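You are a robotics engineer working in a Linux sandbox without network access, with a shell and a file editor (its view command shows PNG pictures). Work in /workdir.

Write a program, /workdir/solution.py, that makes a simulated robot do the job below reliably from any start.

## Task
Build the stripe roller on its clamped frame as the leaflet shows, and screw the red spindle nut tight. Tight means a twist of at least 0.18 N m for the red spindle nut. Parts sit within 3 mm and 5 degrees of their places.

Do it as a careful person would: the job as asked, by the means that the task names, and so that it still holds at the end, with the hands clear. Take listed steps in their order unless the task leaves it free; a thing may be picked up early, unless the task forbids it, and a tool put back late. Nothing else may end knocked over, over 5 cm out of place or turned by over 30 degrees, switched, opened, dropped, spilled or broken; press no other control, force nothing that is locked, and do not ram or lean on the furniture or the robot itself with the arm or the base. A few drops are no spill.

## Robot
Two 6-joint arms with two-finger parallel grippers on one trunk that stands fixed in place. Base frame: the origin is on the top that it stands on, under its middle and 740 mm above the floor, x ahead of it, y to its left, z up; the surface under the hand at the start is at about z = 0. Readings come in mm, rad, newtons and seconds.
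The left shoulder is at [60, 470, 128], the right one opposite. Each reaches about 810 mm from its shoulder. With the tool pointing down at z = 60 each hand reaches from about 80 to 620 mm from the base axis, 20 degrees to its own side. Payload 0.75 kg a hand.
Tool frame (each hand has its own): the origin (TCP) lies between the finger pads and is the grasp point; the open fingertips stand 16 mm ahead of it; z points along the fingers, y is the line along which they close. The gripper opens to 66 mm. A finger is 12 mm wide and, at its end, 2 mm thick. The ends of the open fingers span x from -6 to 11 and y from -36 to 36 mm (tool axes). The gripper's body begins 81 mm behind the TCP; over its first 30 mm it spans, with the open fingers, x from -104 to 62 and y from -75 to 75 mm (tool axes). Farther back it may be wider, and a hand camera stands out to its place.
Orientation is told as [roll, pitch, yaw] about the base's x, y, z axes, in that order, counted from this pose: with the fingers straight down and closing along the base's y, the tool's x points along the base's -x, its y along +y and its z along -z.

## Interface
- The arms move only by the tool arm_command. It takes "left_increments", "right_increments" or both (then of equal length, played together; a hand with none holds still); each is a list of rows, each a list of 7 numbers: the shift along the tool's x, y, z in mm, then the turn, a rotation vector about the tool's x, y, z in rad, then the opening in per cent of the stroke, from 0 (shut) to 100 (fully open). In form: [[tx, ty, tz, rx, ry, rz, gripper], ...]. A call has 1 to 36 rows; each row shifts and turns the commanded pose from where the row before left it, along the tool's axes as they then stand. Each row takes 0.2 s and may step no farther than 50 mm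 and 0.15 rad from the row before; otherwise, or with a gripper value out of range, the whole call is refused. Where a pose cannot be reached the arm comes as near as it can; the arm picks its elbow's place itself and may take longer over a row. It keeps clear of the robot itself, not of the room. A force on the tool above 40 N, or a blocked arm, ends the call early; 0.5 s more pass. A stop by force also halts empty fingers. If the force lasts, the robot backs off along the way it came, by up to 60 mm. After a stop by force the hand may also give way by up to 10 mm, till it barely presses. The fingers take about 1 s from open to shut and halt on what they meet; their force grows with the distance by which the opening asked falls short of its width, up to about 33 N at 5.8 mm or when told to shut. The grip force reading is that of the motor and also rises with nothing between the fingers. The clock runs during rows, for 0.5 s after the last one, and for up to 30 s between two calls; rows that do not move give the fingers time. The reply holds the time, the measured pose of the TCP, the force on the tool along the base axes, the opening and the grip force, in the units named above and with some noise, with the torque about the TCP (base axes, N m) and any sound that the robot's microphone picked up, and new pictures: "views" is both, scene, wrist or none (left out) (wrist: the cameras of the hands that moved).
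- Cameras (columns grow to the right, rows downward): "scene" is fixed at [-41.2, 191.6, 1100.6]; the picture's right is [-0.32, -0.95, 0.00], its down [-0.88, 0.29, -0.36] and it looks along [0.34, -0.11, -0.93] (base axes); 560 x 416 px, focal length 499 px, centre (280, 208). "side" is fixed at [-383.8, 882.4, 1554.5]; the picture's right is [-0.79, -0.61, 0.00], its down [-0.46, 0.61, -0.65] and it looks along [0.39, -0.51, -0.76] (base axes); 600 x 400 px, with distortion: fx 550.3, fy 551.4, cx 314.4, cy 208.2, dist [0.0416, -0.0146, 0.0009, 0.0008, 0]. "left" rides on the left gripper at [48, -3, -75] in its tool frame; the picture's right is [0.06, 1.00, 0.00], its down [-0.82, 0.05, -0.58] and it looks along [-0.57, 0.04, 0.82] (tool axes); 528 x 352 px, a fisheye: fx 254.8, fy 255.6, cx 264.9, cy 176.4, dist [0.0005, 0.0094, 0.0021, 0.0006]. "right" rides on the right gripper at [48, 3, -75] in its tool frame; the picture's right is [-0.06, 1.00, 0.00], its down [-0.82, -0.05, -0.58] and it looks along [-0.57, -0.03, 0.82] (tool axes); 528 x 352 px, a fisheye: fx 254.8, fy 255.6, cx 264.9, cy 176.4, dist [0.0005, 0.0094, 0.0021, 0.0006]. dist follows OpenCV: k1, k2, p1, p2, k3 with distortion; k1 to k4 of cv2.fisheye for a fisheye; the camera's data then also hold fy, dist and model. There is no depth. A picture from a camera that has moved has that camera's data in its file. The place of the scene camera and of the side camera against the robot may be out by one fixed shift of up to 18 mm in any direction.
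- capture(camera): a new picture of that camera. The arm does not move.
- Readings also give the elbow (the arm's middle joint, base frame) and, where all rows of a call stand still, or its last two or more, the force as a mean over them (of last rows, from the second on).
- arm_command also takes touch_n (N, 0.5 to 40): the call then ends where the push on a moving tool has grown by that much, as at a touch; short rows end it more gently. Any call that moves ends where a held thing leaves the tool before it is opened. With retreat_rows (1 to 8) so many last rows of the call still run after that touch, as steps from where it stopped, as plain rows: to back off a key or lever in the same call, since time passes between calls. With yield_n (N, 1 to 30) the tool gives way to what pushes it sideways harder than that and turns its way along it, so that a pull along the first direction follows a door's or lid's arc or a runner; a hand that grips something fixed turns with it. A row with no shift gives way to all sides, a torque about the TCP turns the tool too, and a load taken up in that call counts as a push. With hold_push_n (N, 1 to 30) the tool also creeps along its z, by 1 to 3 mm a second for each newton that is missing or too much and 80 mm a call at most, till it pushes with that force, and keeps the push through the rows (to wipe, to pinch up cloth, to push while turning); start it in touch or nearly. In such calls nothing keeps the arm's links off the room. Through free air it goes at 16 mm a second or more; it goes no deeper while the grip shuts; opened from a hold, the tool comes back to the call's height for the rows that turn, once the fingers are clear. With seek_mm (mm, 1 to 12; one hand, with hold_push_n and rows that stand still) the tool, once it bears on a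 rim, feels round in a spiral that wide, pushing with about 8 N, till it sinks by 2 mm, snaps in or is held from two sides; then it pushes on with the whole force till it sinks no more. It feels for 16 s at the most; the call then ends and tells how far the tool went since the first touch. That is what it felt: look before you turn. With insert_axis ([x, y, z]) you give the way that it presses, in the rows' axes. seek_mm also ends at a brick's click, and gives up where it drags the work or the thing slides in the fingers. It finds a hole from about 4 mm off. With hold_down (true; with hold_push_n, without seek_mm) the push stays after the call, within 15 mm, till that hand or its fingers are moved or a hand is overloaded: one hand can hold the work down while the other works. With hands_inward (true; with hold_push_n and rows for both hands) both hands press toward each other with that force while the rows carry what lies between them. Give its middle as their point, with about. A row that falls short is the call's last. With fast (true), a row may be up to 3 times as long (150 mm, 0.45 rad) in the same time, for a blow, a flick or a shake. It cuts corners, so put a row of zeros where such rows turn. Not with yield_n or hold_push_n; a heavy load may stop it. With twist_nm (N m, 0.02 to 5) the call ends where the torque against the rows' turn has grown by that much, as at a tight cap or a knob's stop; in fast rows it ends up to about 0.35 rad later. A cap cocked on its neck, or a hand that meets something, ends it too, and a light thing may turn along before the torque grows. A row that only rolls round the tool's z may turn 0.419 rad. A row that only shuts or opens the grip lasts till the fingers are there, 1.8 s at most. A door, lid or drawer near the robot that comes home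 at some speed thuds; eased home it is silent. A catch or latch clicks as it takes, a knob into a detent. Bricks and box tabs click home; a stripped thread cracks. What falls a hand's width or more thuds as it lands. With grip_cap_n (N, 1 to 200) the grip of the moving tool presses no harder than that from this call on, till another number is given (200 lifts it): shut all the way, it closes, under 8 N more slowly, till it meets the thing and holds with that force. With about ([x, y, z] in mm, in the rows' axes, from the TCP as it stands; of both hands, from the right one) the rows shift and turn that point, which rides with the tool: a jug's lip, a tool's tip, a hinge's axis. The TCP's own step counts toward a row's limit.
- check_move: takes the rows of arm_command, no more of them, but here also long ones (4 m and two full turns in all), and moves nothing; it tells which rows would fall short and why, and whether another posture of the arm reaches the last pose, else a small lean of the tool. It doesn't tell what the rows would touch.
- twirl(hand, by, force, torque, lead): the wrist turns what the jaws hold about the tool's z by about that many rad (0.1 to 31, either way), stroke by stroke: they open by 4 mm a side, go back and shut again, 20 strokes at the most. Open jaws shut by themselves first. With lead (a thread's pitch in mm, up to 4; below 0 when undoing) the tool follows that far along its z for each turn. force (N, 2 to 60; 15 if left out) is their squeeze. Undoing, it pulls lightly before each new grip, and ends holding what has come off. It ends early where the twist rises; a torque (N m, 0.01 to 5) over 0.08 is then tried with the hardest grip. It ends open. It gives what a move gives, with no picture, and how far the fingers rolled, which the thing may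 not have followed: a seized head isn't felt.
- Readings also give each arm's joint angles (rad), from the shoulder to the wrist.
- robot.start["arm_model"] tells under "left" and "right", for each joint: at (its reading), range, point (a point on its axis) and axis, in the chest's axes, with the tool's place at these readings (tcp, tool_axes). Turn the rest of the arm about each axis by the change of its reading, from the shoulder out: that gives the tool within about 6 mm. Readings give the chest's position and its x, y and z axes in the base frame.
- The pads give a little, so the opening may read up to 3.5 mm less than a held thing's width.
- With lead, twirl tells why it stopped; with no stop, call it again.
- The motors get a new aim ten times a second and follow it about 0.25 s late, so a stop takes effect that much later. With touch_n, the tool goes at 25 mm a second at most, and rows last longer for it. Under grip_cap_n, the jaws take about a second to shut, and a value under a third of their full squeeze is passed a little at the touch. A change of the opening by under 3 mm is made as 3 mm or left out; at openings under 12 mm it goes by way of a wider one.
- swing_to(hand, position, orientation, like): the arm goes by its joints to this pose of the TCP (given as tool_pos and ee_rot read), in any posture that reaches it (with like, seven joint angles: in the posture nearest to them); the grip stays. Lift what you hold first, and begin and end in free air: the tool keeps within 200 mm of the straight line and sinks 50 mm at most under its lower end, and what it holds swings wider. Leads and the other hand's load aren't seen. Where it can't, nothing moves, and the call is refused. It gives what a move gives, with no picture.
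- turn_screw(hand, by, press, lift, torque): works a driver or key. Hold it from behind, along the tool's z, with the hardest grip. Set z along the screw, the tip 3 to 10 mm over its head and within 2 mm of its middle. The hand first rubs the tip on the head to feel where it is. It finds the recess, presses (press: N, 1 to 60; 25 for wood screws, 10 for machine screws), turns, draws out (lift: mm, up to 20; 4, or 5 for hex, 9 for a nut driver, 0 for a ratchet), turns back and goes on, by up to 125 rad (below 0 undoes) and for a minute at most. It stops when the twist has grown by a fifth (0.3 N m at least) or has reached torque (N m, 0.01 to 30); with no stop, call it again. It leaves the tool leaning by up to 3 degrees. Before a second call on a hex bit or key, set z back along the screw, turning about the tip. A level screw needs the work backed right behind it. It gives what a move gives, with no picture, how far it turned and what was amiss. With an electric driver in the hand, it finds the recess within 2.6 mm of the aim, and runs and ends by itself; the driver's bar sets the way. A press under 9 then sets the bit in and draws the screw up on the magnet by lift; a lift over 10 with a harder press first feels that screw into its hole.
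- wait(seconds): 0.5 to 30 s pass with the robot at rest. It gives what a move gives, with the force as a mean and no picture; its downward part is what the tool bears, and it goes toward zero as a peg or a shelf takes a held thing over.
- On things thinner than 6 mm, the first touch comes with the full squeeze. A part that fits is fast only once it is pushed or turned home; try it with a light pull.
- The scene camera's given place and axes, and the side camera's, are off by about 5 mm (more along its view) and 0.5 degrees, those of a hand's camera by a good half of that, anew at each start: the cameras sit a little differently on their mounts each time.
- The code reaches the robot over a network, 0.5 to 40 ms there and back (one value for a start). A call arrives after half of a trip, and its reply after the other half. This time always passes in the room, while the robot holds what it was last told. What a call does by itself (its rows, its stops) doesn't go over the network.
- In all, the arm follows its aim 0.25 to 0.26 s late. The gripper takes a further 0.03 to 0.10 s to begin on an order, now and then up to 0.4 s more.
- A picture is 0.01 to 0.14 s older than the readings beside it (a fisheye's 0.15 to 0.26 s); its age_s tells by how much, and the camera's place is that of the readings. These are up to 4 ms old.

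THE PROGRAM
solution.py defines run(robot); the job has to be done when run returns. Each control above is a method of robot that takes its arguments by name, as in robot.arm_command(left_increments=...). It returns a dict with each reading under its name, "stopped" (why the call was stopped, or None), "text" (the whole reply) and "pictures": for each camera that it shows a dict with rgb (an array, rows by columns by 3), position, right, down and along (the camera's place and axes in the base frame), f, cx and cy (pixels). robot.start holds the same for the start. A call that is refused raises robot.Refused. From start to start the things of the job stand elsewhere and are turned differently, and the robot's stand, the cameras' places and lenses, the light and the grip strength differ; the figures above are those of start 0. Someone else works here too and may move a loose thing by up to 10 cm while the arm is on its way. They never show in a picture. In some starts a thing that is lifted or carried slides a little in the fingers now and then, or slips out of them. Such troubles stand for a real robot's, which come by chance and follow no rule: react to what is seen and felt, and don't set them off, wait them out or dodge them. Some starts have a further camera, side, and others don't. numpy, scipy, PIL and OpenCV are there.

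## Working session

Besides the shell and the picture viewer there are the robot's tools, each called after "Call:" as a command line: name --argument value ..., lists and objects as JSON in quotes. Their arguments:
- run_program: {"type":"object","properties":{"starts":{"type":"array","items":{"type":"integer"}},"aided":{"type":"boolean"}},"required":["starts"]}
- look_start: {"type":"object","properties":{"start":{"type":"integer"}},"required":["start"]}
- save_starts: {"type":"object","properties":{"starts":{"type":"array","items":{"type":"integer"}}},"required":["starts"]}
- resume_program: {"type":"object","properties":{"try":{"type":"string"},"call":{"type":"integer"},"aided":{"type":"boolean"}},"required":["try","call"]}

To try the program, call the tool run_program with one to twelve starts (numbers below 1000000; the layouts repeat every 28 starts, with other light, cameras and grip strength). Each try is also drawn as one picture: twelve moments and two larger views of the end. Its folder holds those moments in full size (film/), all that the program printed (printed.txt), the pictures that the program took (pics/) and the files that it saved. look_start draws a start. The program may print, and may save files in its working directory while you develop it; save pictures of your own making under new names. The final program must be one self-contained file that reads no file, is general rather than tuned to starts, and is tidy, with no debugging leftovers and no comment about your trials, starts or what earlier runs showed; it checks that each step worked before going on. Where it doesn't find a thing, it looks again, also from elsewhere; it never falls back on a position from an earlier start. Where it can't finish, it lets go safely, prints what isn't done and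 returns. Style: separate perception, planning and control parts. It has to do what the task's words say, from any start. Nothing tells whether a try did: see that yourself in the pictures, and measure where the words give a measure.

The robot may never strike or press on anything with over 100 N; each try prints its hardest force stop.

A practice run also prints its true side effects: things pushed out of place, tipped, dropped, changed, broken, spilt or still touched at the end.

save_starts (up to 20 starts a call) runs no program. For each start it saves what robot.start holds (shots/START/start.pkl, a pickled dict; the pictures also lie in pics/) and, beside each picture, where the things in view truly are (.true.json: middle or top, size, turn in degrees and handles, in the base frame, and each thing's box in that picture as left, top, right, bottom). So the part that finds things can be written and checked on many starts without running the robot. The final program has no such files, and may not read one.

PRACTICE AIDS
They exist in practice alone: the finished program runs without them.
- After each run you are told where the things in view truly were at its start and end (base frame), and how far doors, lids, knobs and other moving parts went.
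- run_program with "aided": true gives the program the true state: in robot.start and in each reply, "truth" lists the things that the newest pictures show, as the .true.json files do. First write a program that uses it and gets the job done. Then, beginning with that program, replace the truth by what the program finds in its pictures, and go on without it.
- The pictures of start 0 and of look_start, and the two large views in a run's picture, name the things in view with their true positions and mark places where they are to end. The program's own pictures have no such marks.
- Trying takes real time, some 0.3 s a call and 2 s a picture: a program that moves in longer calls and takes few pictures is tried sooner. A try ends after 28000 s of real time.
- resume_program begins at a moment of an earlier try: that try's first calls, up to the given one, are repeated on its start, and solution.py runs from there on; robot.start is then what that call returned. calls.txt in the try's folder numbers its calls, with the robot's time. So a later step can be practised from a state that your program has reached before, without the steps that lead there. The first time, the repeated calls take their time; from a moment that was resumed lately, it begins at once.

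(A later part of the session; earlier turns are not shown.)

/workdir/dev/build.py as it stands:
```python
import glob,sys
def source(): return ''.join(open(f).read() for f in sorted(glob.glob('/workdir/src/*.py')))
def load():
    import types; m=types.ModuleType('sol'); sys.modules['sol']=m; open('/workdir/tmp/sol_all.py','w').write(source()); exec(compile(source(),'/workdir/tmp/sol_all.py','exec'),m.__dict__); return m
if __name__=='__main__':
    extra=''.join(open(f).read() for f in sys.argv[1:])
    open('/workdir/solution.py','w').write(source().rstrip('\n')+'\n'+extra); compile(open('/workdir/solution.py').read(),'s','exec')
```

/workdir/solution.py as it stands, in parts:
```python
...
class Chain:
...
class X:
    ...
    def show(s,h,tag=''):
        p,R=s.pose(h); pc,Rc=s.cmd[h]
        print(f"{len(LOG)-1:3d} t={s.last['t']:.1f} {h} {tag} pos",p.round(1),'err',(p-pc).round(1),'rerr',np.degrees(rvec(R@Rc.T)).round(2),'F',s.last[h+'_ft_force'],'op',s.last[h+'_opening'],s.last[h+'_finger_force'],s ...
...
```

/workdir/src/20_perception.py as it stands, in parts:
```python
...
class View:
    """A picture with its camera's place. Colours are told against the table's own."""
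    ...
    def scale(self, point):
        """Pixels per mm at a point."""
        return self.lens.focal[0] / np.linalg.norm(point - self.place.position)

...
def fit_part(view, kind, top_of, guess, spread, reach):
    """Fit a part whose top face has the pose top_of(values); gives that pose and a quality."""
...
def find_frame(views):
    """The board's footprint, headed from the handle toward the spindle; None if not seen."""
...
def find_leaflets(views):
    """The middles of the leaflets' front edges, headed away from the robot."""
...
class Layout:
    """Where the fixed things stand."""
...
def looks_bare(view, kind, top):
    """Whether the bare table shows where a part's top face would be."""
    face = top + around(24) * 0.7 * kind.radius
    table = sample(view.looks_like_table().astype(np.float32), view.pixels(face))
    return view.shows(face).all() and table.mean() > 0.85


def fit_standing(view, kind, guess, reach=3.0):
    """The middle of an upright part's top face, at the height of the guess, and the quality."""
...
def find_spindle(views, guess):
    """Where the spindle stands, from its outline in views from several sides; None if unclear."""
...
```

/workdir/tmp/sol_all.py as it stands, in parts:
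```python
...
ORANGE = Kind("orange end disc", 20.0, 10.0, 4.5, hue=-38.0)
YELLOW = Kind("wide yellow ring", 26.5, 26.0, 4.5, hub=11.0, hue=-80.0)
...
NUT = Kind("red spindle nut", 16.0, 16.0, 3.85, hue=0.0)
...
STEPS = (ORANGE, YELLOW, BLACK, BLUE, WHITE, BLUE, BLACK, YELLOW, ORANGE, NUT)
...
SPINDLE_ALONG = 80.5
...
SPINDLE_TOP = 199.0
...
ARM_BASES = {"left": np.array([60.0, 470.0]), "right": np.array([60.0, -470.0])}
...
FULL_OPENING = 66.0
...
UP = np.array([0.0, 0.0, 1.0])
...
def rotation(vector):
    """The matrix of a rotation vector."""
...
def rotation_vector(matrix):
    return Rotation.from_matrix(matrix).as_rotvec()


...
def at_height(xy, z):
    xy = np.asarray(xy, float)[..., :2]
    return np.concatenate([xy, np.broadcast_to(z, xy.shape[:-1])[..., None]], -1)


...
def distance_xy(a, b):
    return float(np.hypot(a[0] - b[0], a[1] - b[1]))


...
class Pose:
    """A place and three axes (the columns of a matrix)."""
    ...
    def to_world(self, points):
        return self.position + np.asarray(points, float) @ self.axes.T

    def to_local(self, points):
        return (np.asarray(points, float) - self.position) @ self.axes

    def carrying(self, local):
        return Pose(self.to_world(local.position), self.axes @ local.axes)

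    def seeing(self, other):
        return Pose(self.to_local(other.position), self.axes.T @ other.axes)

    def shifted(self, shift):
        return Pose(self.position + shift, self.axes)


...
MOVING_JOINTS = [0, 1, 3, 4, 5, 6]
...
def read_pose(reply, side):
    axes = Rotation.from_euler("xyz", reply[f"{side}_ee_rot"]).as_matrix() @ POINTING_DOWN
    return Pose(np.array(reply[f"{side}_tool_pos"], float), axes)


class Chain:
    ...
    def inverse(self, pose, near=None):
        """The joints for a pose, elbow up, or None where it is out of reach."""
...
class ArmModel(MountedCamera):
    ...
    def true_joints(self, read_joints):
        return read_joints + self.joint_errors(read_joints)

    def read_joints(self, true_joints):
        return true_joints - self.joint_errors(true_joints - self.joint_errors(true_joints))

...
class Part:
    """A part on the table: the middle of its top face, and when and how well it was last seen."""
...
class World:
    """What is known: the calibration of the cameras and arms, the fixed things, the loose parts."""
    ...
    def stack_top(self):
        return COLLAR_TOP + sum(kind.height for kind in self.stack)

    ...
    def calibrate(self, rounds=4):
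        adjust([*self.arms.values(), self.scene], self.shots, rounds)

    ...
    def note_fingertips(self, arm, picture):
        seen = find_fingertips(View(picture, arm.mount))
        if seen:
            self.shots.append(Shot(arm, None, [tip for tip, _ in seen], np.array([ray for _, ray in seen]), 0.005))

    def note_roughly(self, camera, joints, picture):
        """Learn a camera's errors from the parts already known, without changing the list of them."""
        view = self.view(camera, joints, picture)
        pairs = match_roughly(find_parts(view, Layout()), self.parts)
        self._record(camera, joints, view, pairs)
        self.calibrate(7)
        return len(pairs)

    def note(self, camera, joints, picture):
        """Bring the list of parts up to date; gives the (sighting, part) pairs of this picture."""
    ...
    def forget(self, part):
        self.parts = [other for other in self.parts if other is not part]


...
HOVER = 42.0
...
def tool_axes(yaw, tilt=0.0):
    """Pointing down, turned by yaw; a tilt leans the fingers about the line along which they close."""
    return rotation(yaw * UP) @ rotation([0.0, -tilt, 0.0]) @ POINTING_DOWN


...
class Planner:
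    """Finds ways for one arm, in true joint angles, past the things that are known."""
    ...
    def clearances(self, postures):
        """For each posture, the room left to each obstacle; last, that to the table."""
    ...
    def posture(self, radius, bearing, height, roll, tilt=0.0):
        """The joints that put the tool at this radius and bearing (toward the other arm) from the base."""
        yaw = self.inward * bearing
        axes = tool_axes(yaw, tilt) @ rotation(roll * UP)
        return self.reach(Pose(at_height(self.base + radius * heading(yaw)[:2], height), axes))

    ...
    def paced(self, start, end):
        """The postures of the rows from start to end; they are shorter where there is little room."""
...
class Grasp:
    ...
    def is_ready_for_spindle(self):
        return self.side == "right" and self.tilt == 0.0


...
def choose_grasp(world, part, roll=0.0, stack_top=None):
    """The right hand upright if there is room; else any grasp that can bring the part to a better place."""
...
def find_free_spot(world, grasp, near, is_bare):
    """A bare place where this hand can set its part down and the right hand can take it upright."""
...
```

```bash
cd /workdir; cat >> src/20_perception.py <<'E'


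# ---- Parts in the hand and on the spindle


def find_held(view, kind, expected):
    """For a view placed in the tool's axes: the pose of the held part's top face, or None."""
    def top_of(values):
        return Pose(expected.position + values[:3], rotation([0.0, values[3], 0.0]) @ expected.axes)

    reach = 3.0 * view.scale(expected.position)
    best, best_quality = None, 0.45
    for guesses in ([(0, 0, 0)], itertools.product((-6, 0, 6), (-4, 2, 8), (-0.25, 0.0, 0.25))):
        for x, z, lean in guesses:
            top, quality = fit_part(view, kind, top_of, (x, 0.0, z, lean), (3.0, 1.5, 3.0, 0.03), reach)
            if quality > best_quality:
                best, best_quality = top, quality
        if best_quality > 0.7:
            break
    return best, best_quality


def find_on_spindle(view, kind, xy, heights):
    """The height of the top face of a part on the spindle, searched near these heights, and the quality."""
    fits = [fit_part(view, kind, lambda top: Pose(top, np.eye(3)), at_height(xy, height), (0.7, 0.7, 3.0),
                     2.5 * view.scale(at_height(xy, height))) for height in heights]
    top, quality = max(fits, key=lambda fit: fit[1])
    return top.position, quality
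E
cat > src/50_control.py <<'E'

# --------------------------------------------------------------------------------------
# Control
# --------------------------------------------------------------------------------------

MOST_ROWS = 36
PARKED = (250.0, 0.0, 300.0, 0.0)


class Unfinished(Exception):
    """The job cannot be carried on."""


class Hand:
    """Moves one arm. Goals are true poses; the trim makes up for what sag and friction leave over."""

    def __init__(self, robot, world, side):
        self.robot, self.world, self.side = robot, world, side
        self.model = world.arms[side]
        self.chain = self.model.chain
        self.asked_opening = FULL_OPENING
        self.load = None
        self.parked = False
        self.take_reply(robot.start, restart=True)

    def take_reply(self, reply, restart=False):
        """Note the readings. After a call that ended elsewhere than told, go on from where the arm is."""
        measured = read_pose(reply, self.side)
        readings = np.array(reply[f"{self.side}_joint angles"])[MOVING_JOINTS]
        finer = self.chain.inverse(measured, readings)
        self.joints = readings if finer is None else finer
        self.opening = reply[f"{self.side}_opening"]
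        self.reply = reply
        if restart:
            self.command, self.aimed, self.trim = measured, self.joints, np.zeros(6)

    def pose(self):
        return self.chain.pose(self.model.true_joints(self.joints))

    def planner(self, target=None):
        opening = 2 * self.load.radius if self.load else self.asked_opening
        return Planner(self.world, self.side, opening, self.load, target)

    def _rows_to(self, pose, length):
        move = self.command.seeing(pose)
        turn = rotation_vector(move.axes)
        count = math.ceil(max(np.linalg.norm(move.position) / length, np.linalg.norm(turn) / 0.14, 1e-6))
        self.command = pose
        return [[*(move.position / count) @ rotation(turn * i / count), *(turn / count)] for i in range(count)]

    def play(self, rows, **options):
        """Play rows with the opening asked; tells whether they all ran."""
        rows = [[float(value) for value in (*row, 100 * self.asked_opening / FULL_OPENING)] for row in rows]
        for first in range(0, len(rows), MOST_ROWS):
            reply = self.robot.arm_command(**{f"{self.side}_increments": rows[first:first + MOST_ROWS]}, **options)
            cut_short = bool(reply["stopped"]) or any("out of reach" in key for key in reply)
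            self.take_reply(reply, restart=cut_short or "hold_push_n" in options)
            if cut_short:
                return False
        return True

    def rest(self, rows, **options):
        return self.play(np.zeros((rows, 6)), **options)

    def set_opening(self, opening):
        self.asked_opening = min(opening, FULL_OPENING)
        return self.rest(2)

    def travel(self, goal, opening=None):
        """Go to a posture by a clear way; tells whether the arm got there."""
        self.parked = False
        widest = max(self.asked_opening, opening or 0.0)
        for _ in range(3):
            self.asked_opening = widest
            planner = self.planner()
            route = planner.route(self.model.true_joints(self.aimed), goal)
            if route is None:
                return False
            rows = []
            for start, end in zip(route, route[1:]):
                for joints in planner.paced(start, end):
                    rows += self._rows_to(self.chain.pose(self.model.read_joints(joints)), 45.0)
                rows.append(np.zeros(6))
            self.aimed, self.trim = self.model.read_joints(goal), np.zeros(6)
            if self.play(rows + [np.zeros(6)]):
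                return opening is None or opening == widest or self.set_opening(opening)
        return False

    def slide(self, goal, step=10.0, still=1, **options):
        """Go straight to a true pose, so many mm a row."""
        joints = self.chain.inverse(goal, self.model.true_joints(self.aimed))
        if joints is None:
            return False
        self.aimed = self.model.read_joints(joints)
        aim = self.chain.pose(self.aimed)
        rows = self._rows_to(Pose(aim.position + self.trim[:3], rotation(self.trim[3:]) @ aim.axes), step)
        return self.play(rows + [np.zeros(6)] * still, **options)

    def miss(self):
        """From the tool to where it was aimed: the shift, then the turn."""
        aim, tool = self.chain.pose(self.aimed), self.chain.pose(self.joints)
        return np.r_[aim.position - tool.position, rotation_vector(aim.axes @ tool.axes.T)]

    def retrim(self, level=1.0, upright=1.0, turn=0.7):
        """Add these shares of the present miss to the trim."""
        self.trim = self.trim + self.miss() * [level, level, upright, turn, turn, turn]
        self.trim = self.trim.clip(*np.outer((-1, 1), [9.0, 9.0, 14.0, 0.05, 0.05, 0.05]))

    def descend(self, goal, stages):
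        """Come down on a goal, stopping at these heights above it to trim."""
        self.retrim(upright=0.0)
        for rank, height in enumerate(stages):
            if rank:
                self.retrim()
            drop = self.chain.pose(self.model.true_joints(self.aimed)).position[2] - goal.position[2] - height
            if not self.slide(goal.shifted(height * UP), np.clip(drop / 3, 1.5, 8.0)):
                return False
        return True

    def picture(self):
        return self.robot.capture(camera=self.side)["pictures"][self.side]

    def holds(self, kind):
        return 2 * kind.radius - 6.0 < self.opening < 2 * kind.radius + 2.0

    def park(self):
        if not self.parked:
            self.parked = self.travel(self.planner().posture(*PARKED), FULL_OPENING)
        return self.parked
E
cat > src/60_job.py <<'E'

# ---- The job

# Places to look from: radius, bearing, height, roll and tilt.
SURVEYS = {
    "right": ((280, 0.2, 290, -0.9, 0.0), (330, 0.6, 280, 1.2, 0.0), (400, 0.75, 270, -1.0, -0.15),
              (330, 1.0, 300, -2.0, -0.25), (300, 1.1, 280, 0.0, 0.35), (420, 1.2, 270, 1.5, 0.1)),
    "left": ((330, 1.0, 270, 0.5, 0.2), (420, 0.95, 260, 1.6, 0.0), (450, 1.3, 240, 0.2, 0.25),
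             (400, 1.25, 200, -0.7, 0.0), (430, 1.1, 150, 0.9, -0.15)),
}
OVER_SPINDLE = SPINDLE_TOP + 45.0
LOWEST_ON_SPINDLE = SPINDLE_TOP - 72.0


class Job:
    """Surveys the table, then mounts the parts one by one."""

    def __init__(self, robot):
        self.robot = robot
        self.world = World(robot.start)
        self.hands = {side: Hand(robot, self.world, side) for side in ("left", "right")}
        self.right = self.hands["right"]
        self.scene_view = None
        self.held = None

    def build(self):
        self.survey()
        self.locate_spindle()
        for kind in STEPS[:-1]:
            self.mount(kind)
        self.screw_on_nut()

    # Looking

    def use(self, side):
        """This hand, once the other is out of its way."""
        for hand in self.hands.values():
            if hand.side != side and not hand.park():
                raise Unfinished(f"the {hand.side} arm can't be moved out of the way")
        return self.hands[side]

    def look_at_scene(self):
        picture = self.robot.capture(camera="scene")["pictures"]["scene"]
        self.world.note(self.world.scene, None, picture)
        self.scene_view = self.world.view(self.world.scene, None, picture)
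        return picture

    def read_layout(self, views):
        layout = self.world.layout
        self.world.layout = Layout(find_frame(views) or layout.frame, find_leaflets(views) or layout.leaflets)

    def survey(self):
        """Find the fixed things and the parts, and calibrate both arms on the parts."""
        world = self.world
        self.read_layout([world.view(world.scene, None, self.robot.start["pictures"]["scene"])])
        self.use("right").park()
        looks = [(world.scene, None, self.look_at_scene())]
        self.read_layout([self.scene_view])
        for side in ("left", "right"):
            hand = self.use(side)
            for rank, place in enumerate(SURVEYS[side]):
                planner = hand.planner()
                joints = planner.posture(*place)
                if joints is not None and planner.clearances([joints]).min() > 15 and hand.travel(joints):
                    looks.append((hand.model, hand.joints, hand.picture()))
                    if rank < 2:
                        world.note_fingertips(hand.model, looks[-1][2])
                    world.note_roughly(*looks[-1])
        self.read_layout([world.view(*look) for look in looks])
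        if world.layout.frame is None:
            raise Unfinished("the frame is not to be seen")
        world.shots = [shot for shot in world.shots if shot.joints is None and shot.camera is not world.scene]
        for look in looks:
            world.note(*look)
        world.calibrate()

    def spindle(self):
        """The spindle's tip, in keeping with the right arm's latest calibration."""
        joints, in_camera = self.world.spindle
        return at_height(self.right.model.place(joints).to_world(in_camera), SPINDLE_TOP)

    def keep_spindle(self, xy):
        self.world.spindle = (self.right.joints, self.right.model.place(self.right.joints).to_local(at_height(xy, SPINDLE_TOP)))

    def beside_spindle(self, back=0.0, aside=0.0, height=OVER_SPINDLE):
        """The right arm's posture over the spindle, or drawn back from it or aside."""
        tip = self.spindle()
        outward = tip[:2] - ARM_BASES["right"]
        axes = tool_axes(math.atan2(outward[1], outward[0]))
        return self.right.chain.inverse(Pose(at_height(tip, height) + axes @ [back, aside, 0.0], axes))

    def go(self, hand, joints, opening=None):
        if not hand.travel(joints, opening):
            raise Unfinished(f"the {hand.side} arm finds no way")

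    def locate_spindle(self):
        hand = self.use("right")
        self.keep_spindle(self.world.layout.frame.pose().to_world([SPINDLE_ALONG, 0.0, 0.0]))
        views = []
        for back, aside in ((0, 40), (0, -40), (15, 0), (-20, 25), (-20, -25), (30, 50), (30, -50)):
            self.go(hand, self.beside_spindle(back, aside))
            views.append(self.world.view(hand.model, hand.joints, hand.picture()))
            xy = find_spindle(views, self.spindle()[:2]) if len(views) > 2 else None
            if xy is not None:
                return self.keep_spindle(xy)
        raise Unfinished("the spindle is not to be seen")

    def search(self, kind):
        """Look for a part from the scene camera, then from the hands."""
        for side in ("right", "left"):
            self.use(side).park()
            self.look_at_scene()
            for place in SURVEYS[side]:
                if any(part.kind is kind for part in self.world.parts):
                    return
                hand = self.use(side)
                joints = hand.planner().posture(*place)
                if joints is not None and hand.planner().clearances([joints]).min() > 10 and hand.travel(joints):
                    self.world.note(hand.model, hand.joints, hand.picture())

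    # Handling

    def choose(self, kind):
        """The part of this kind that is easiest to take, with its grasp."""
        if not any(part.kind is kind for part in self.world.parts):
            self.search(kind)
        choices = [(part, choose_grasp(self.world, part)) for part in self.world.parts if part.kind is kind]
        choices = [(part, grasp) for part, grasp in choices if grasp]
        if not choices:
            raise Unfinished(f"no {kind.name} is found within reach")
        return max(choices, key=lambda choice: (choice[1].is_ready_for_spindle(), choice[1].score))

    def pick(self, part, grasp):
        """Look again from above the part, take it and lift it; tells whether it is held."""
        hand, world, kind = self.use(grasp.side), self.world, part.kind
        self.go(hand, grasp.joints, grasp.opening)
        picture = hand.picture()
        pairs = world.note(hand.model, hand.joints, picture)
        near = [(seen, found) for seen, found in pairs if seen.kind is kind and distance_xy(seen.top, part.top) < 12]
        if not near:
            world.forget(part)
            return False
        seen, part = near[0]
        world.calibrate(2)
        xy, _ = fit_standing(world.view(hand.model, hand.joints, picture), kind, part.top)
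        if not hand.descend(grasp.pose(xy), (18.0, 7.0, 0.0)):
            hand.slide(grasp.pose(xy, HOVER))
            return False
        hand.set_opening(0.0)
        hand.rest(2)
        if not hand.holds(kind):
            hand.set_opening(grasp.opening)
            hand.slide(grasp.pose(xy, HOVER))
            return False
        self.held = hand.pose().seeing(Pose(xy, np.eye(3)))
        self.held.position[1] = 0.0
        hand.load = kind
        world.forget(part)
        hand.slide(grasp.pose(xy, HOVER), still=0)
        return True

    def is_bare(self, xy):
        return looks_bare(self.scene_view, YELLOW, at_height(xy, 0.0))

    def set_aside(self, grasp):
        """Put the held part down where the right hand can take it upright."""
        hand, kind = self.hands[grasp.side], grasp.kind
        found = find_free_spot(self.world, grasp, hand.pose().position, self.is_bare)
        if found is None:
            raise Unfinished(f"there is no free place for the {kind.name}")
        xy, setting = found
        self.go(hand, setting.joints)
        hand.descend(setting.pose(xy, -1.0), (18.0, 7.0, 0.0))
        hand.set_opening(setting.opening)
        hand.load = None
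        hand.slide(setting.pose(xy, HOVER))
        self.world.parts.append(Part(kind, at_height(xy, kind.height)))

    def fetch(self, kind):
        """End with a part of this kind upright in the right hand."""
        for _ in range(8):
            part, grasp = self.choose(kind)
            if self.pick(part, grasp):
                if grasp.is_ready_for_spindle():
                    return
                self.set_aside(grasp)
        raise Unfinished(f"the {kind.name} can't be picked up")

    def on_spindle(self, underside):
        """The tool's pose that has the held part upright on the spindle's axis, its underside this high."""
        tool = self.right.chain.pose(self.beside_spindle())
        axis = tool.axes @ self.held.axes[:, 2]
        axes = rotation(np.cross(axis, UP)) @ tool.axes
        return Pose(at_height(self.spindle(), underside + self.right.load.height) - axes @ self.held.position, axes)

    def underside(self):
        return self.right.pose().carrying(self.held).to_world([0.0, 0.0, -self.right.load.height])

    def bring_over_spindle(self, kind):
        """Tells whether the part is still held there, and notes how it sits in the fingers."""
        hand = self.right
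        self.go(hand, self.beside_spindle())
        if hand.holds(kind):
            top, _ = find_held(View(hand.picture(), hand.model.place(None)), kind, self.held)
            self.held = top or self.held
            return True
        hand.load = None
        return False

    def enter(self):
        """Lower the held part's bore over the spindle's tip; tells whether it went on."""
        hand = self.right
        hand.descend(self.on_spindle(SPINDLE_TOP + 4.0), (10.0, 4.0, 0.0))
        for _ in range(3):
            if np.linalg.norm(hand.miss()[:2]) < 0.5:
                break
            hand.retrim(turn=0.0)
            hand.slide(self.on_spindle(SPINDLE_TOP + 3.0))
        hand.retrim(turn=0.0)
        hand.slide(self.on_spindle(SPINDLE_TOP - 12.0), 2.5)
        if self.underside()[2] < SPINDLE_TOP - 5.0:
            return True
        hand.rest(3, hold_push_n=8.0, seek_mm=4.0)
        return self.underside()[2] < SPINDLE_TOP - 5.0

    def mount(self, kind):
        hand, world = self.right, self.world
        for _ in range(4):
            self.fetch(kind)
            if self.bring_over_spindle(kind):
                break
        else:
            raise Unfinished(f"the {kind.name} keeps slipping")
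        if not self.enter():
            raise Unfinished(f"the {kind.name} doesn't go on")
        seat = self.on_spindle(world.stack_top())
        seat = seat.shifted(max(LOWEST_ON_SPINDLE - seat.position[2], 0.0) * UP)
        for height in np.linspace(hand.pose().position[2], seat.position[2], 4)[1:]:
            hand.retrim(0.5, 0.0, 0.0)
            hand.slide(Pose(at_height(seat.position, height), seat.axes), 5.0)
        hand.set_opening(2 * kind.radius + 22.0)
        hand.rest(2)
        hand.load = None
        hand.slide(Pose(at_height(seat.position, OVER_SPINDLE), seat.axes), 15.0, still=0)
        self.go(hand, self.beside_spindle(90.0), FULL_OPENING)
        view = world.view(hand.model, hand.joints, hand.picture())
        top, quality = find_on_spindle(view, kind, self.spindle(), [world.stack_top() + kind.height])
        print("seated", kind.name, top - at_height(self.spindle(), world.stack_top() + kind.height), quality)
        world.stack.append(kind)
        self.look_at_scene()

    def screw_on_nut(self):
        self.fetch(NUT)
        self.bring_over_spindle(NUT)


def run(robot):
    job = Job(robot)
    try:
        job.build()
    except (Unfinished, robot.Refused) as trouble:
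        print("Not done:", trouble)
E
sed -i 's/View(hand.picture(), hand.model.place(None))/View(hand.picture(), hand.model.on_carrier())/' src/60_job.py
cat > dev/wrap.py <<'E'

# ======== development wrapper
import pickle as _pk, signal as _sg, time as _tm, traceback as _tb, os as _os
np.set_printoptions(precision=2, suppress=True, linewidth=200)
_plain_run = run
REPLAY = None
class _Log:
    def __init__(s, robot):
        s.r = robot; s.Refused = robot.Refused; s.start = robot.start; s.old = []
        if REPLAY:
            old = _pk.load(open(REPLAY[0], 'rb')); s.start = old[0][2]; s.old = old[1:REPLAY[1] + 1]
        s.log = [('start', {}, s.start)]
    def __getattr__(s, name):
        def call(**kw):
            if s.old:
                n, k, r = s.old.pop(0)
                if n != name: print('REPLAY MISMATCH', len(s.log), n, name)
            else:
                r = getattr(s.r, name)(**kw)
            s.log.append((name, kw, r))
            side = kw.get('hand') or ('left' if 'left_increments' in kw else 'right')
            if 't' in r and name != 'capture':
                opts = {k: v for k, v in kw.items() if 'increments' not in k}
                odd = {k: v for k, v in r.items() if not k.startswith(('left_', 'right_', 'chest')) and k not in ('t', 'text', 'pictures', 'stopped', 'truth')}
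                print(f" #{len(s.log)-1} t{r['t']:.0f} {side[0]} n{len(kw.get(side+'_increments', []))} {r[side+'_tool_pos']} op{r[side+'_opening']} g{r[side+'_finger_force']} F{r[side+'_ft_force']}", opts or '', r['stopped'] or '', odd or '')
            else:
                print(f" #{len(s.log)-1} {name} {kw}")
            return r
        return call
def _trace(cls, name, show):
    f = getattr(cls, name) if cls else globals()[name]
    def g(*a, **k):
        r = f(*a, **k)
        try:
            t = show(r, *a, **k)
            if t: print('   ', name, t)
        except Exception as e: print('trace error', name, repr(e))
        return r
    if cls: setattr(cls, name, g)
    else: globals()[name] = g
def _short(k): return k.name.split()[1 if k not in (ORANGE, NUT) else 0]
_trace(Hand, 'slide', lambda r, h, *a, **k: f"miss {h.miss()[:3]} {np.degrees(h.miss()[3:])} trim {h.trim[:3]} z {h.pose().position[2]:.1f}")
_trace(World, 'note_roughly', lambda r, *a: f"{r} pairs")
_trace(Job, 'survey', lambda r, j: f"{j.world.layout}\n" + ' '.join(f"{_short(p.kind)}{p.top[:2].round(1)}q{p.quality:.2f}" for p in j.world.parts) + ''.join(f"\n {s} {m.errors[:3]} {np.degrees(m.errors[3:])}" for s, m in j.world.arms.items()))
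_trace(Job, 'keep_spindle', lambda r, j, xy: f"{xy}")
_trace(Job, 'choose', lambda r, j, kind: f"== {kind.name} {r[0].top} {r[1].side} tilt {r[1].tilt} room {r[1].room:.1f} open {r[1].opening}")
_trace(None, 'find_held', lambda r, v, kind, e: f"expected {e.position} {np.degrees(e.axes[:2, 2])} " + (f"got {r[0].position} {np.degrees(r[0].axes[:2, 2])} q{r[1]:.2f}" if r[0] else 'NONE'))
_trace(Job, 'enter', lambda r, j: f"{r} underside {j.underside() - j.spindle()}")
def _alarm(*a): raise TimeoutError('watchdog')
def run(robot):
    _sg.signal(_sg.SIGALRM, _alarm); _sg.alarm(WATCHDOG)
    log = _Log(robot); t0 = _tm.time()
    try:
        _plain_run(log)
    except Exception:
        print(_tb.format_exc()[-1200:])
    finally:
        _sg.alarm(0); _pk.dump(log.log, open('log.pkl', 'wb'))
        print('real', round(_tm.time() - t0), 'cpu', round(_tm.process_time()))
WATCHDOG = 2700
E
cat > dev/x1.py <<'E'
def _build(self):
    self.survey(); self.locate_spindle()
    for kind in STEPS[:3]: self.mount(kind)
Job.build = _build
E
python3 dev/build.py dev/wrap.py dev/x1.py
cat > dev/dry.py <<'E'
# dry run against a kinematic fake (start pictures only) to catch programming errors
import sys,pickle,numpy as np,importlib.util,os
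os.chdir('/workdir/tmp')
spec=importlib.util.spec_from_file_location('sol','/workdir/solution.py'); S=importlib.util.module_from_spec(spec); sys.modules['sol']=S; spec.loader.exec_module(S)
class Fake:
    class Refused(Exception): pass
    def __init__(s,n):
        s.start=pickle.load(open(f'/workdir/shots/{n}/start.pkl','rb')); s.last={k:v for k,v in s.start.items() if k not in('arm_model','pictures')}
        s.ch={h:S.Chain(s.start['arm_model'][h]) for h in('left','right')}
    def capture(s,camera): return {'pictures':{camera:s.start['pictures'][camera]}}
    def arm_command(s,**kw):
        r=dict(s.last)
        for h in s.ch:
            if h+'_increments' in kw:
                rows=kw[h+'_increments']; assert 1<=len(rows)<=36
                p=S.read_pose(r,h); q=np.array(r[h+'_joint angles'])[S.MOVING_JOINTS]
                for row in rows:
                    assert np.linalg.norm(row[:3])<=50 and np.linalg.norm(row[3:6])<=.15 and 0<=row[6]<=100,row
                    p=p.carrying(S.Pose(np.array(row[:3]),S.rotation(row[3:6]))); q=s.ch[h].inverse(p,q)
                    assert np.all(q>s.ch[h].low) and np.all(q<s.ch[h].high),q
                r[h+'_tool_pos']=p.position.round(1).tolist(); r[h+'_ee_rot']=S.Rotation.from_matrix(p.axes@S.POINTING_DOWN).as_euler('xyz').tolist()
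                r[h+'_joint angles']=np.insert(q,2,0).tolist(); r[h+'_opening']=rows[-1][6]*.66; r['t']+=.2*len(rows)+.5
        s.last=r; return r
S.run(Fake(int(sys.argv[1])))
E
timeout 300 python3 dev/dry.py 0 | tail -50
```

```text
 #3 capture {'camera': 'scene'}
 #4 t7 l n15 [238.3, 192.3, 270.0] op66.0 g0.1 F[0.0, 0.6, -1.0]   
 #5 capture {'camera': 'left'}
    note_roughly 0 pairs
 #6 t9 l n8 [180.4, 36.4, 240.0] op66.0 g0.1 F[0.0, 0.6, -1.0]   
 #7 capture {'camera': 'left'}
    note_roughly 0 pairs
 #8 t12 l n10 [186.2, 90.4, 200.0] op66.0 g0.1 F[0.0, 0.6, -1.0]   
 #9 capture {'camera': 'left'}
    note_roughly 0 pairs
 #10 t15 l n17 [310.1, 470.0, 300.0] op66.0 g0.1 F[0.0, 0.6, -1.0]   
 #11 t18 r n11 [334.4, -414.4, 290.0] op66.0 g0.0 F[1.0, -1.0, 0.7]   
 #12 capture {'camera': 'right'}
    note_roughly 0 pairs
 #13 t22 r n16 [332.3, -283.7, 280.0] op66.0 g0.0 F[1.0, -1.0, 0.7]   
 #14 capture {'camera': 'right'}
    note_roughly 0 pairs
 #15 t26 r n21 [352.6, -197.4, 270.0] op66.0 g0.0 F[1.0, -1.0, 0.7]   
 #16 capture {'camera': 'right'}
    note_roughly 0 pairs
 #17 t29 r n12 [238.2, -192.4, 300.0] op66.0 g0.0 F[1.0, -1.0, 0.7]   
 #18 capture {'camera': 'right'}
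    note_roughly 0 pairs
 #19 t34 r n18 [196.0, -202.7, 280.0] op66.0 g0.0 F[1.0, -1.0, 0.7]   
 #20 capture {'camera': 'right'}
    note_roughly 0 pairs
 #21 t37 r n14 [212.1, -78.6, 270.0] op66.0 g0.0 F[1.0, -1.0, 0.7]   
 #22 capture {'camera': 'right'}
    note_roughly 0 pairs
    survey Layout(frame=Footprint(middle=array([ 335.12, -209.27]), yaw=np.float64(1.563272493919743)), leaflets=[Footprint(middle=array([ 532.43, -352.49]), yaw=np.float64(0.026179938779914945)), Footprint(middle=array([476.29, 612.59]), yaw=np.float64(-0.3141592653589793))])
red[102.5 -46.3]q0.92 orange[-2.3 54.1]q0.66 yellow[ 381.2 -313.6]q0.90 blue[ 299.7 -266. ]q0.84 yellow[ 422.3 -340.5]q0.89 orange[217.2 -22.3]q0.51 blue[  36.2 -351.7]q0.53 black[ 29.5 -32. ]q0.66 yellow[320.3 -82.2]q0.91 blue[402.4 150.4]q0.89 blue[357.5   4.3]q0.85 black[269.5 171.4]q0.80 orange[460.2 -52.4]q0.52
 left [-1.47  0.49 -1.03] [-0.02 -0.06 -0.    0.    0.    0.   -0.    0.   -0.    0.    0.    0.   -0.    0.   -0.  ]
 right [-0.25 -0.69  0.9 ] [-0.03  0.01  0.11 -0.   -0.   -0.    0.    0.    0.    0.   -0.   -0.    0.   -0.    0.  ]
    keep_spindle [ 335.73 -128.77    0.  ]
 #23 t40 r n12 [304.5, -103.7, 244.0] op66.0 g0.0 F[1.0, -1.0, 0.7]   
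 #24 capture {'camera': 'right'}
 #25 t41 r n5 [366.7, -154.0, 244.0] op66.0 g0.0 F[1.0, -1.0, 0.7]   
 #26 capture {'camera': 'right'}
 #27 t42 r n4 [326.2, -140.5, 244.0] op66.0 g0.0 F[1.0, -1.0, 0.7]   
 #28 capture {'camera': 'right'}
 #29 t44 r n4 [328.8, -97.6, 244.0] op66.0 g0.0 F[1.0, -1.0, 0.7]   
 #30 capture {'camera': 'right'}
 #31 t45 r n4 [367.7, -129.0, 244.0] op66.0 g0.0 F[1.0, -1.0, 0.7]   
 #32 capture {'camera': 'right'}
 #33 t47 r n6 [277.9, -120.8, 244.0] op66.0 g0.0 F[1.0, -1.0, 0.7]   
 #34 capture {'camera': 'right'}
 #35 t48 r n6 [355.7, -183.7, 244.0] op66.0 g0.0 F[1.0, -1.0, 0.7]   
 #36 capture {'camera': 'right'}
Not done: the spindle is not to be seen
real 26 cpu 27
```

Call:
run_program --starts '[0,19]' --aided true

```text
start 0: the program ran to its end; ended at 200 s after 109 calls; force stops 0; side effects: none; picture: runs/011_start0/film.png
truly, at the start (base frame, mm): orange end disc middle [384.0, 147.0, 5.0], turned 12.0 degrees; wide yellow ring middle [428.0, -276.0, 13.0], turned -86.0 degrees; short black spacer middle [202.0, -114.0, 5.0], turned -140.0 degrees; narrow blue ring middle [428.0, -29.0, 7.0], turned -15.0 degrees; long white spacer middle [212.0, -18.0, 10.0], turned 162.0 degrees; narrow blue ring middle [434.0, -179.0, 7.0], turned -40.0 degrees; short black spacer middle [293.0, -45.0, 5.0], turned 87.0 degrees; wide yellow ring middle [264.0, 147.0, 13.0], turned 6.0 degrees; orange end disc middle [192.0, -232.0, 5.0], turned -55.0 degrees; red spindle nut middle [94.0, -46.0, 8.0], turned -84.0 degrees; stencil frame middle [313.0, 510.0, 22.0], turned -90.0 degrees; blue clamp bar middle [227.0, 510.0, 6.0], turned -90.0 degrees; blank stencil middle [432.0, 510.0, 8.0], turned -89.0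 degrees; letter stencil middle [435.0, 441.0, 8.0], turned -88.0 degrees; letter stencil middle [432.0, 372.0, 8.0], turned -92.0 degrees; letter stencil middle [435.0, 579.0, 8.0], turned -92.0 degrees
truly, at the end (base frame, mm): orange end disc middle [384.0, 147.0, 5.0], turned 12.0 degrees; wide yellow ring middle [325.0, -125.0, 65.0], turned -72.0 degrees; short black spacer middle [325.0, -125.0, 83.0], turned -157.0 degrees; narrow blue ring middle [428.0, -29.0, 7.0], turned -15.0 degrees; long white spacer middle [212.0, -18.0, 10.0], turned 162.0 degrees; narrow blue ring middle [434.0, -179.0, 7.0], turned -40.0 degrees; short black spacer middle [293.0, -45.0, 5.0], turned 87.0 degrees; wide yellow ring middle [264.0, 147.0, 13.0], turned 6.0 degrees; orange end disc middle [325.0, -125.0, 47.0], turned -61.0 degrees; red spindle nut middle [94.0, -46.0, 8.0], turned -84.0 degrees; stencil frame middle [313.0, 510.0, 22.0], turned -90.0 degrees; blue clamp bar middle [227.0, 510.0, 6.0], turned -90.0 degrees; letter stencil middle [435.0, 441.0, 8.0], turned -88.0 degrees; blank stencil middle [432.0, 510.0, 8.0], turned -89.0 degrees; letter stencil middle [432.0, 372.0, 8.0], turned -92.0 degrees; letter stencil middle [435.0, 579.0, 8.0], turned -92.0 degrees
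dest press of base, trunk or arm so far': '42 N', 'stops so far': 2}
    slide miss [0.11 0.66 2.67] [ 0.66 -0.58 -0.07] trim [-0.31 -2.17  8.15] z 219.5
 #100 t187 r n6 [327.6, -122.3, 210.1] op25.0 g32.6 F[6.8, 7.3, 3.7]   {"right joints allow a turn about the tool's z of": [2.967, -2.967], 'hardest press of base, trunk or arm so far': '42 N', 'stops so far': 2}
    slide miss [-0.75 -0.39 -1.53] [ 0.48 -0.44 -0.07] trim [-0.2  -1.51 10.82] z 208.7
    enter True underside [  0.61   0.24 -10.44]
 #101 t189 r n7 [327.5, -122.1, 186.8] op25.0 g32.7 F[7.4, 8.7, 3.9]   {"right joints allow a turn about the tool's z of": [2.967, -2.967], 'hardest press of base, trunk or arm so far': '42 N', 'stops so far': 2}
    slide miss [-0.58 -0.5  -3.94] [ 0.08 -0.01 -0.12] trim [-0.58 -1.7  10.82] z 185.4
 #102 t191 r n7 [327.3, -122.0, 162.9] op25.0 g33.0 F[6.2, 7.3, 3.2]   {"right joints allow a turn about the tool's z of": [2.967, -2.967], 'hardest press of base, trunk or arm so far': '42 N', 'stops so far': 2}
    slide miss [-0.3  -0.5  -7.27] [-0.33  0.3  -0.11] trim [-0.86 -1.95 10.82] z 161.5
 #103 t193 r n7 [327.1, -122.0, 140.4] op25.0 g33.0 F[3.0, 4.5, 4.6]   {"right joints allow a turn about the tool's z of": [2.967, -2.967], 'hardest press of base, trunk or arm so far': '42 N', 'stops so far': 2}
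    slide miss [ -0.02  -0.39 -12.  ] [-0.7   0.57 -0.22] trim [-1.02 -2.2  10.82] z 139.0
 #104 t195 r n2 [327.2, -122.0, 140.5] op47.7 g0.0 F[-2.1, -1.6, -0.2]   {"right joints allow a turn about the tool's z of": [2.967, -2.967], 'hardest press of base, trunk or arm so far': '42 N', 'stops so far': 2}
 #105 t196 r n2 [327.2, -122.0, 140.5] op47.7 g0.1 F[-1.2, -1.8, -1.0]   {"right joints allow a turn about the tool's z of": [2.967, -2.967], 'hardest press of base, trunk or arm so far': '42 N', 'stops so far': 2}
 #106 t198 r n8 [325.5, -126.1, 248.9] op47.7 g0.1 F[-5.4, -7.3, -4.8]   {"right joints allow a turn about the tool's z of": [2.967, -2.967], 'hardest press of base, trunk or arm so far': '42 N', 'stops so far': 2}
    slide miss [ 1.25  3.29 -3.5 ] [0.25 0.01 0.13] trim [-1.02 -2.2  10.82] z 247.5
 #107 t200 r n6 [270.6, -195.3, 237.6] op65.9 g0.1 F[3.4, 6.6, 3.7]   {"right joints allow a turn about the tool's z of": [2.967, -2.967], 'hardest press of base, trunk or arm so far': '42 N', 'stops so far': 2}
 #108 capture {'camera': 'right'}
seated short black spacer [ 0.04  0.68 -2.78] 0.3976343887105691
 #109 capture {'camera': 'scene'}
real 324 cpu 41

start 19: the program ran to its end; ended at 188 s after 102 calls; force stops 0; side effects: none; picture: runs/011_start19/film.png
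truly, at the start (base frame, mm): orange end disc middle [176.0, -76.0, 5.0], turned 49.0 degrees; wide yellow ring middle [341.0, -15.0, 13.0], turned 144.0 degrees; short black spacer middle [191.0, -303.0, 5.0], turned 35.0 degrees; narrow blue ring middle [440.0, -360.0, 7.0], turned 146.0 degrees; long white spacer middle [434.0, -250.0, 10.0], turned -42.0 degrees; narrow blue ring middle [226.0, -214.0, 7.0], turned 14.0 degrees; short black spacer middle [227.0, 60.0, 5.0], turned -99.0 degrees; wide yellow ring middle [333.0, -109.0, 13.0], turned -62.0 degrees; orange end disc middle [200.0, -388.0, 5.0], turned 125.0 degrees; red spindle nut middle [413.0, -460.0, 8.0], turned 140.0 degrees; stencil frame middle [313.0, 410.0, 22.0], turned -90.0 degrees; blue clamp bar middle [227.0, 410.0, 6.0], turned -90.0 degrees; letter stencil middle [435.0, 479.0, 8.0], turned -92.0 degrees; blank stencil middle [432.0, 410.0, 8.0], turned -89.0 degrees; letter stencil middle [432.0, 548.0, 8.0], turned -88.0 degrees; letter stencil middle [435.0, 341.0, 8.0], turned -88.0 degrees
truly, at the end (base frame, mm): orange end disc middle [325.0, -225.0, 47.0], turned 23.0 degrees; wide yellow ring middle [341.0, -15.0, 13.0], turned 144.0 degrees; short black spacer middle [325.0, -225.0, 83.0], turned 26.0 degrees; narrow blue ring middle [440.0, -360.0, 7.0], turned 146.0 degrees; long white spacer middle [434.0, -250.0, 10.0], turned -42.0 degrees; narrow blue ring middle [226.0, -214.0, 7.0], turned 14.0 degrees; short black spacer middle [227.0, 60.0, 5.0], turned -99.0 degrees; wide yellow ring middle [325.0, -225.0, 65.0], turned -81.0 degrees; orange end disc middle [200.0, -388.0, 5.0], turned 125.0 degrees; red spindle nut middle [413.0, -460.0, 8.0], turned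 140.0 degrees; stencil frame middle [313.0, 410.0, 22.0], turned -90.0 degrees; blue clamp bar middle [227.0, 410.0, 6.0], turned -90.0 degrees; letter stencil middle [435.0, 479.0, 8.0], turned -92.0 degrees; blank stencil middle [432.0, 410.0, 8.0], turned -89.0 degrees; letter stencil middle [432.0, 548.0, 8.0], turned -88.0 degrees; letter stencil middle [435.0, 341.0, 8.0], turned -88.0 degrees
[ 0.55  0.8  -0.32] [-0.22  0.24 -0.17] trim [0.39 0.52 0.  ] z 234.0
 #90 t172 r n5 [332.8, -226.2, 229.0] op24.1 g30.3 F[-0.9, -0.9, 1.6]   {"right joints allow a turn about the tool's z of": [2.967, -2.967]}
    slide miss [-1.46 -1.41 -1.52] [-0.07 -0.09 -0.17] trim [ 0.95  1.33 -0.32] z 229.1
 #91 t173 r n5 [332.5, -226.7, 223.0] op24.1 g29.9 F[2.4, 2.7, 2.7]   {"right joints allow a turn about the tool's z of": [2.967, -2.967]}
    slide miss [-1.17 -0.92  0.48] [ 0.01 -0.18  0.23] trim [-0.51 -0.08 -1.85] z 223.1
 #92 t174 r n2 [331.6, -227.4, 220.5] op24.1 g30.1 F[4.9, 3.2, 3.8]   {"right joints allow a turn about the tool's z of": [2.967, -2.967]}
    slide miss [-0.28 -0.22  1.98] [ 0.24 -0.43  0.23] trim [-1.69 -1.   -1.37] z 220.6
 #93 t176 r n7 [331.0, -228.0, 207.3] op24.1 g29.6 F[3.6, 3.4, 1.9]   {"right joints allow a turn about the tool's z of": [2.967, -2.967]}
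    slide miss [0.29 0.36 0.18] [ 0.24 -0.43  0.21] trim [-1.96 -1.22  0.61] z 207.4
    enter True underside [ -0.45  -0.44 -12.23]
 #94 t178 r n7 [330.8, -227.7, 183.1] op24.1 g29.9 F[2.3, 3.0, 2.9]   {"right joints allow a turn about the tool's z of": [2.967, -2.967]}
    slide miss [ 0.44  0.01 -2.66] [-0.11  0.03  0.06] trim [-1.82 -1.04  0.61] z 183.2
 #95 t180 r n7 [331.3, -227.1, 157.8] op24.1 g30.7 F[0.7, 0.3, 2.9]   {"right joints allow a turn about the tool's z of": [2.967, -2.967]}
    slide miss [-0.1  -0.64 -4.11] [-0.14  0.14  0.02] trim [-1.6  -1.04  0.61] z 157.9
 #96 t182 r n7 [331.0, -227.6, 131.3] op24.1 g30.6 F[0.4, 0.9, 3.2]   {"right joints allow a turn about the tool's z of": [2.967, -2.967]}
    slide miss [ 0.19 -0.18 -4.35] [-0.15  0.13  0.11] trim [-1.65 -1.35  0.61] z 131.4
 #97 t183 r n2 [330.2, -227.3, 130.6] op48.3 g0.0 F[0.5, 0.6, 2.6]   {"right joints allow a turn about the tool's z of": [2.967, -2.967]}
 #98 t184 r n2 [330.1, -227.4, 130.5] op48.3 g0.2 F[-0.7, -0.6, 0.9]   {"right joints allow a turn about the tool's z of": [2.967, -2.967]}
 #99 t186 r n8 [332.1, -227.9, 238.0] op48.3 g0.1 F[0.6, -0.3, -2.9]   {"right joints allow a turn about the tool's z of": [2.967, -2.967]}
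    slide miss [-0.72  0.32  5.85] [ 0.87 -0.94  0.24] trim [-1.65 -1.35  0.61] z 237.9
 #100 t188 r n6 [262.5, -289.3, 241.7] op66.0 g0.2 F[5.6, 3.7, 3.4]   {"right joints allow a turn about the tool's z of": [2.967, -2.967]}
 #101 capture {'camera': 'right'}
seated short black spacer [ 0.41  0.32 -2.12] 0.5302895671716699
 #102 capture {'camera': 'scene'}
real 302 cpu 43
```

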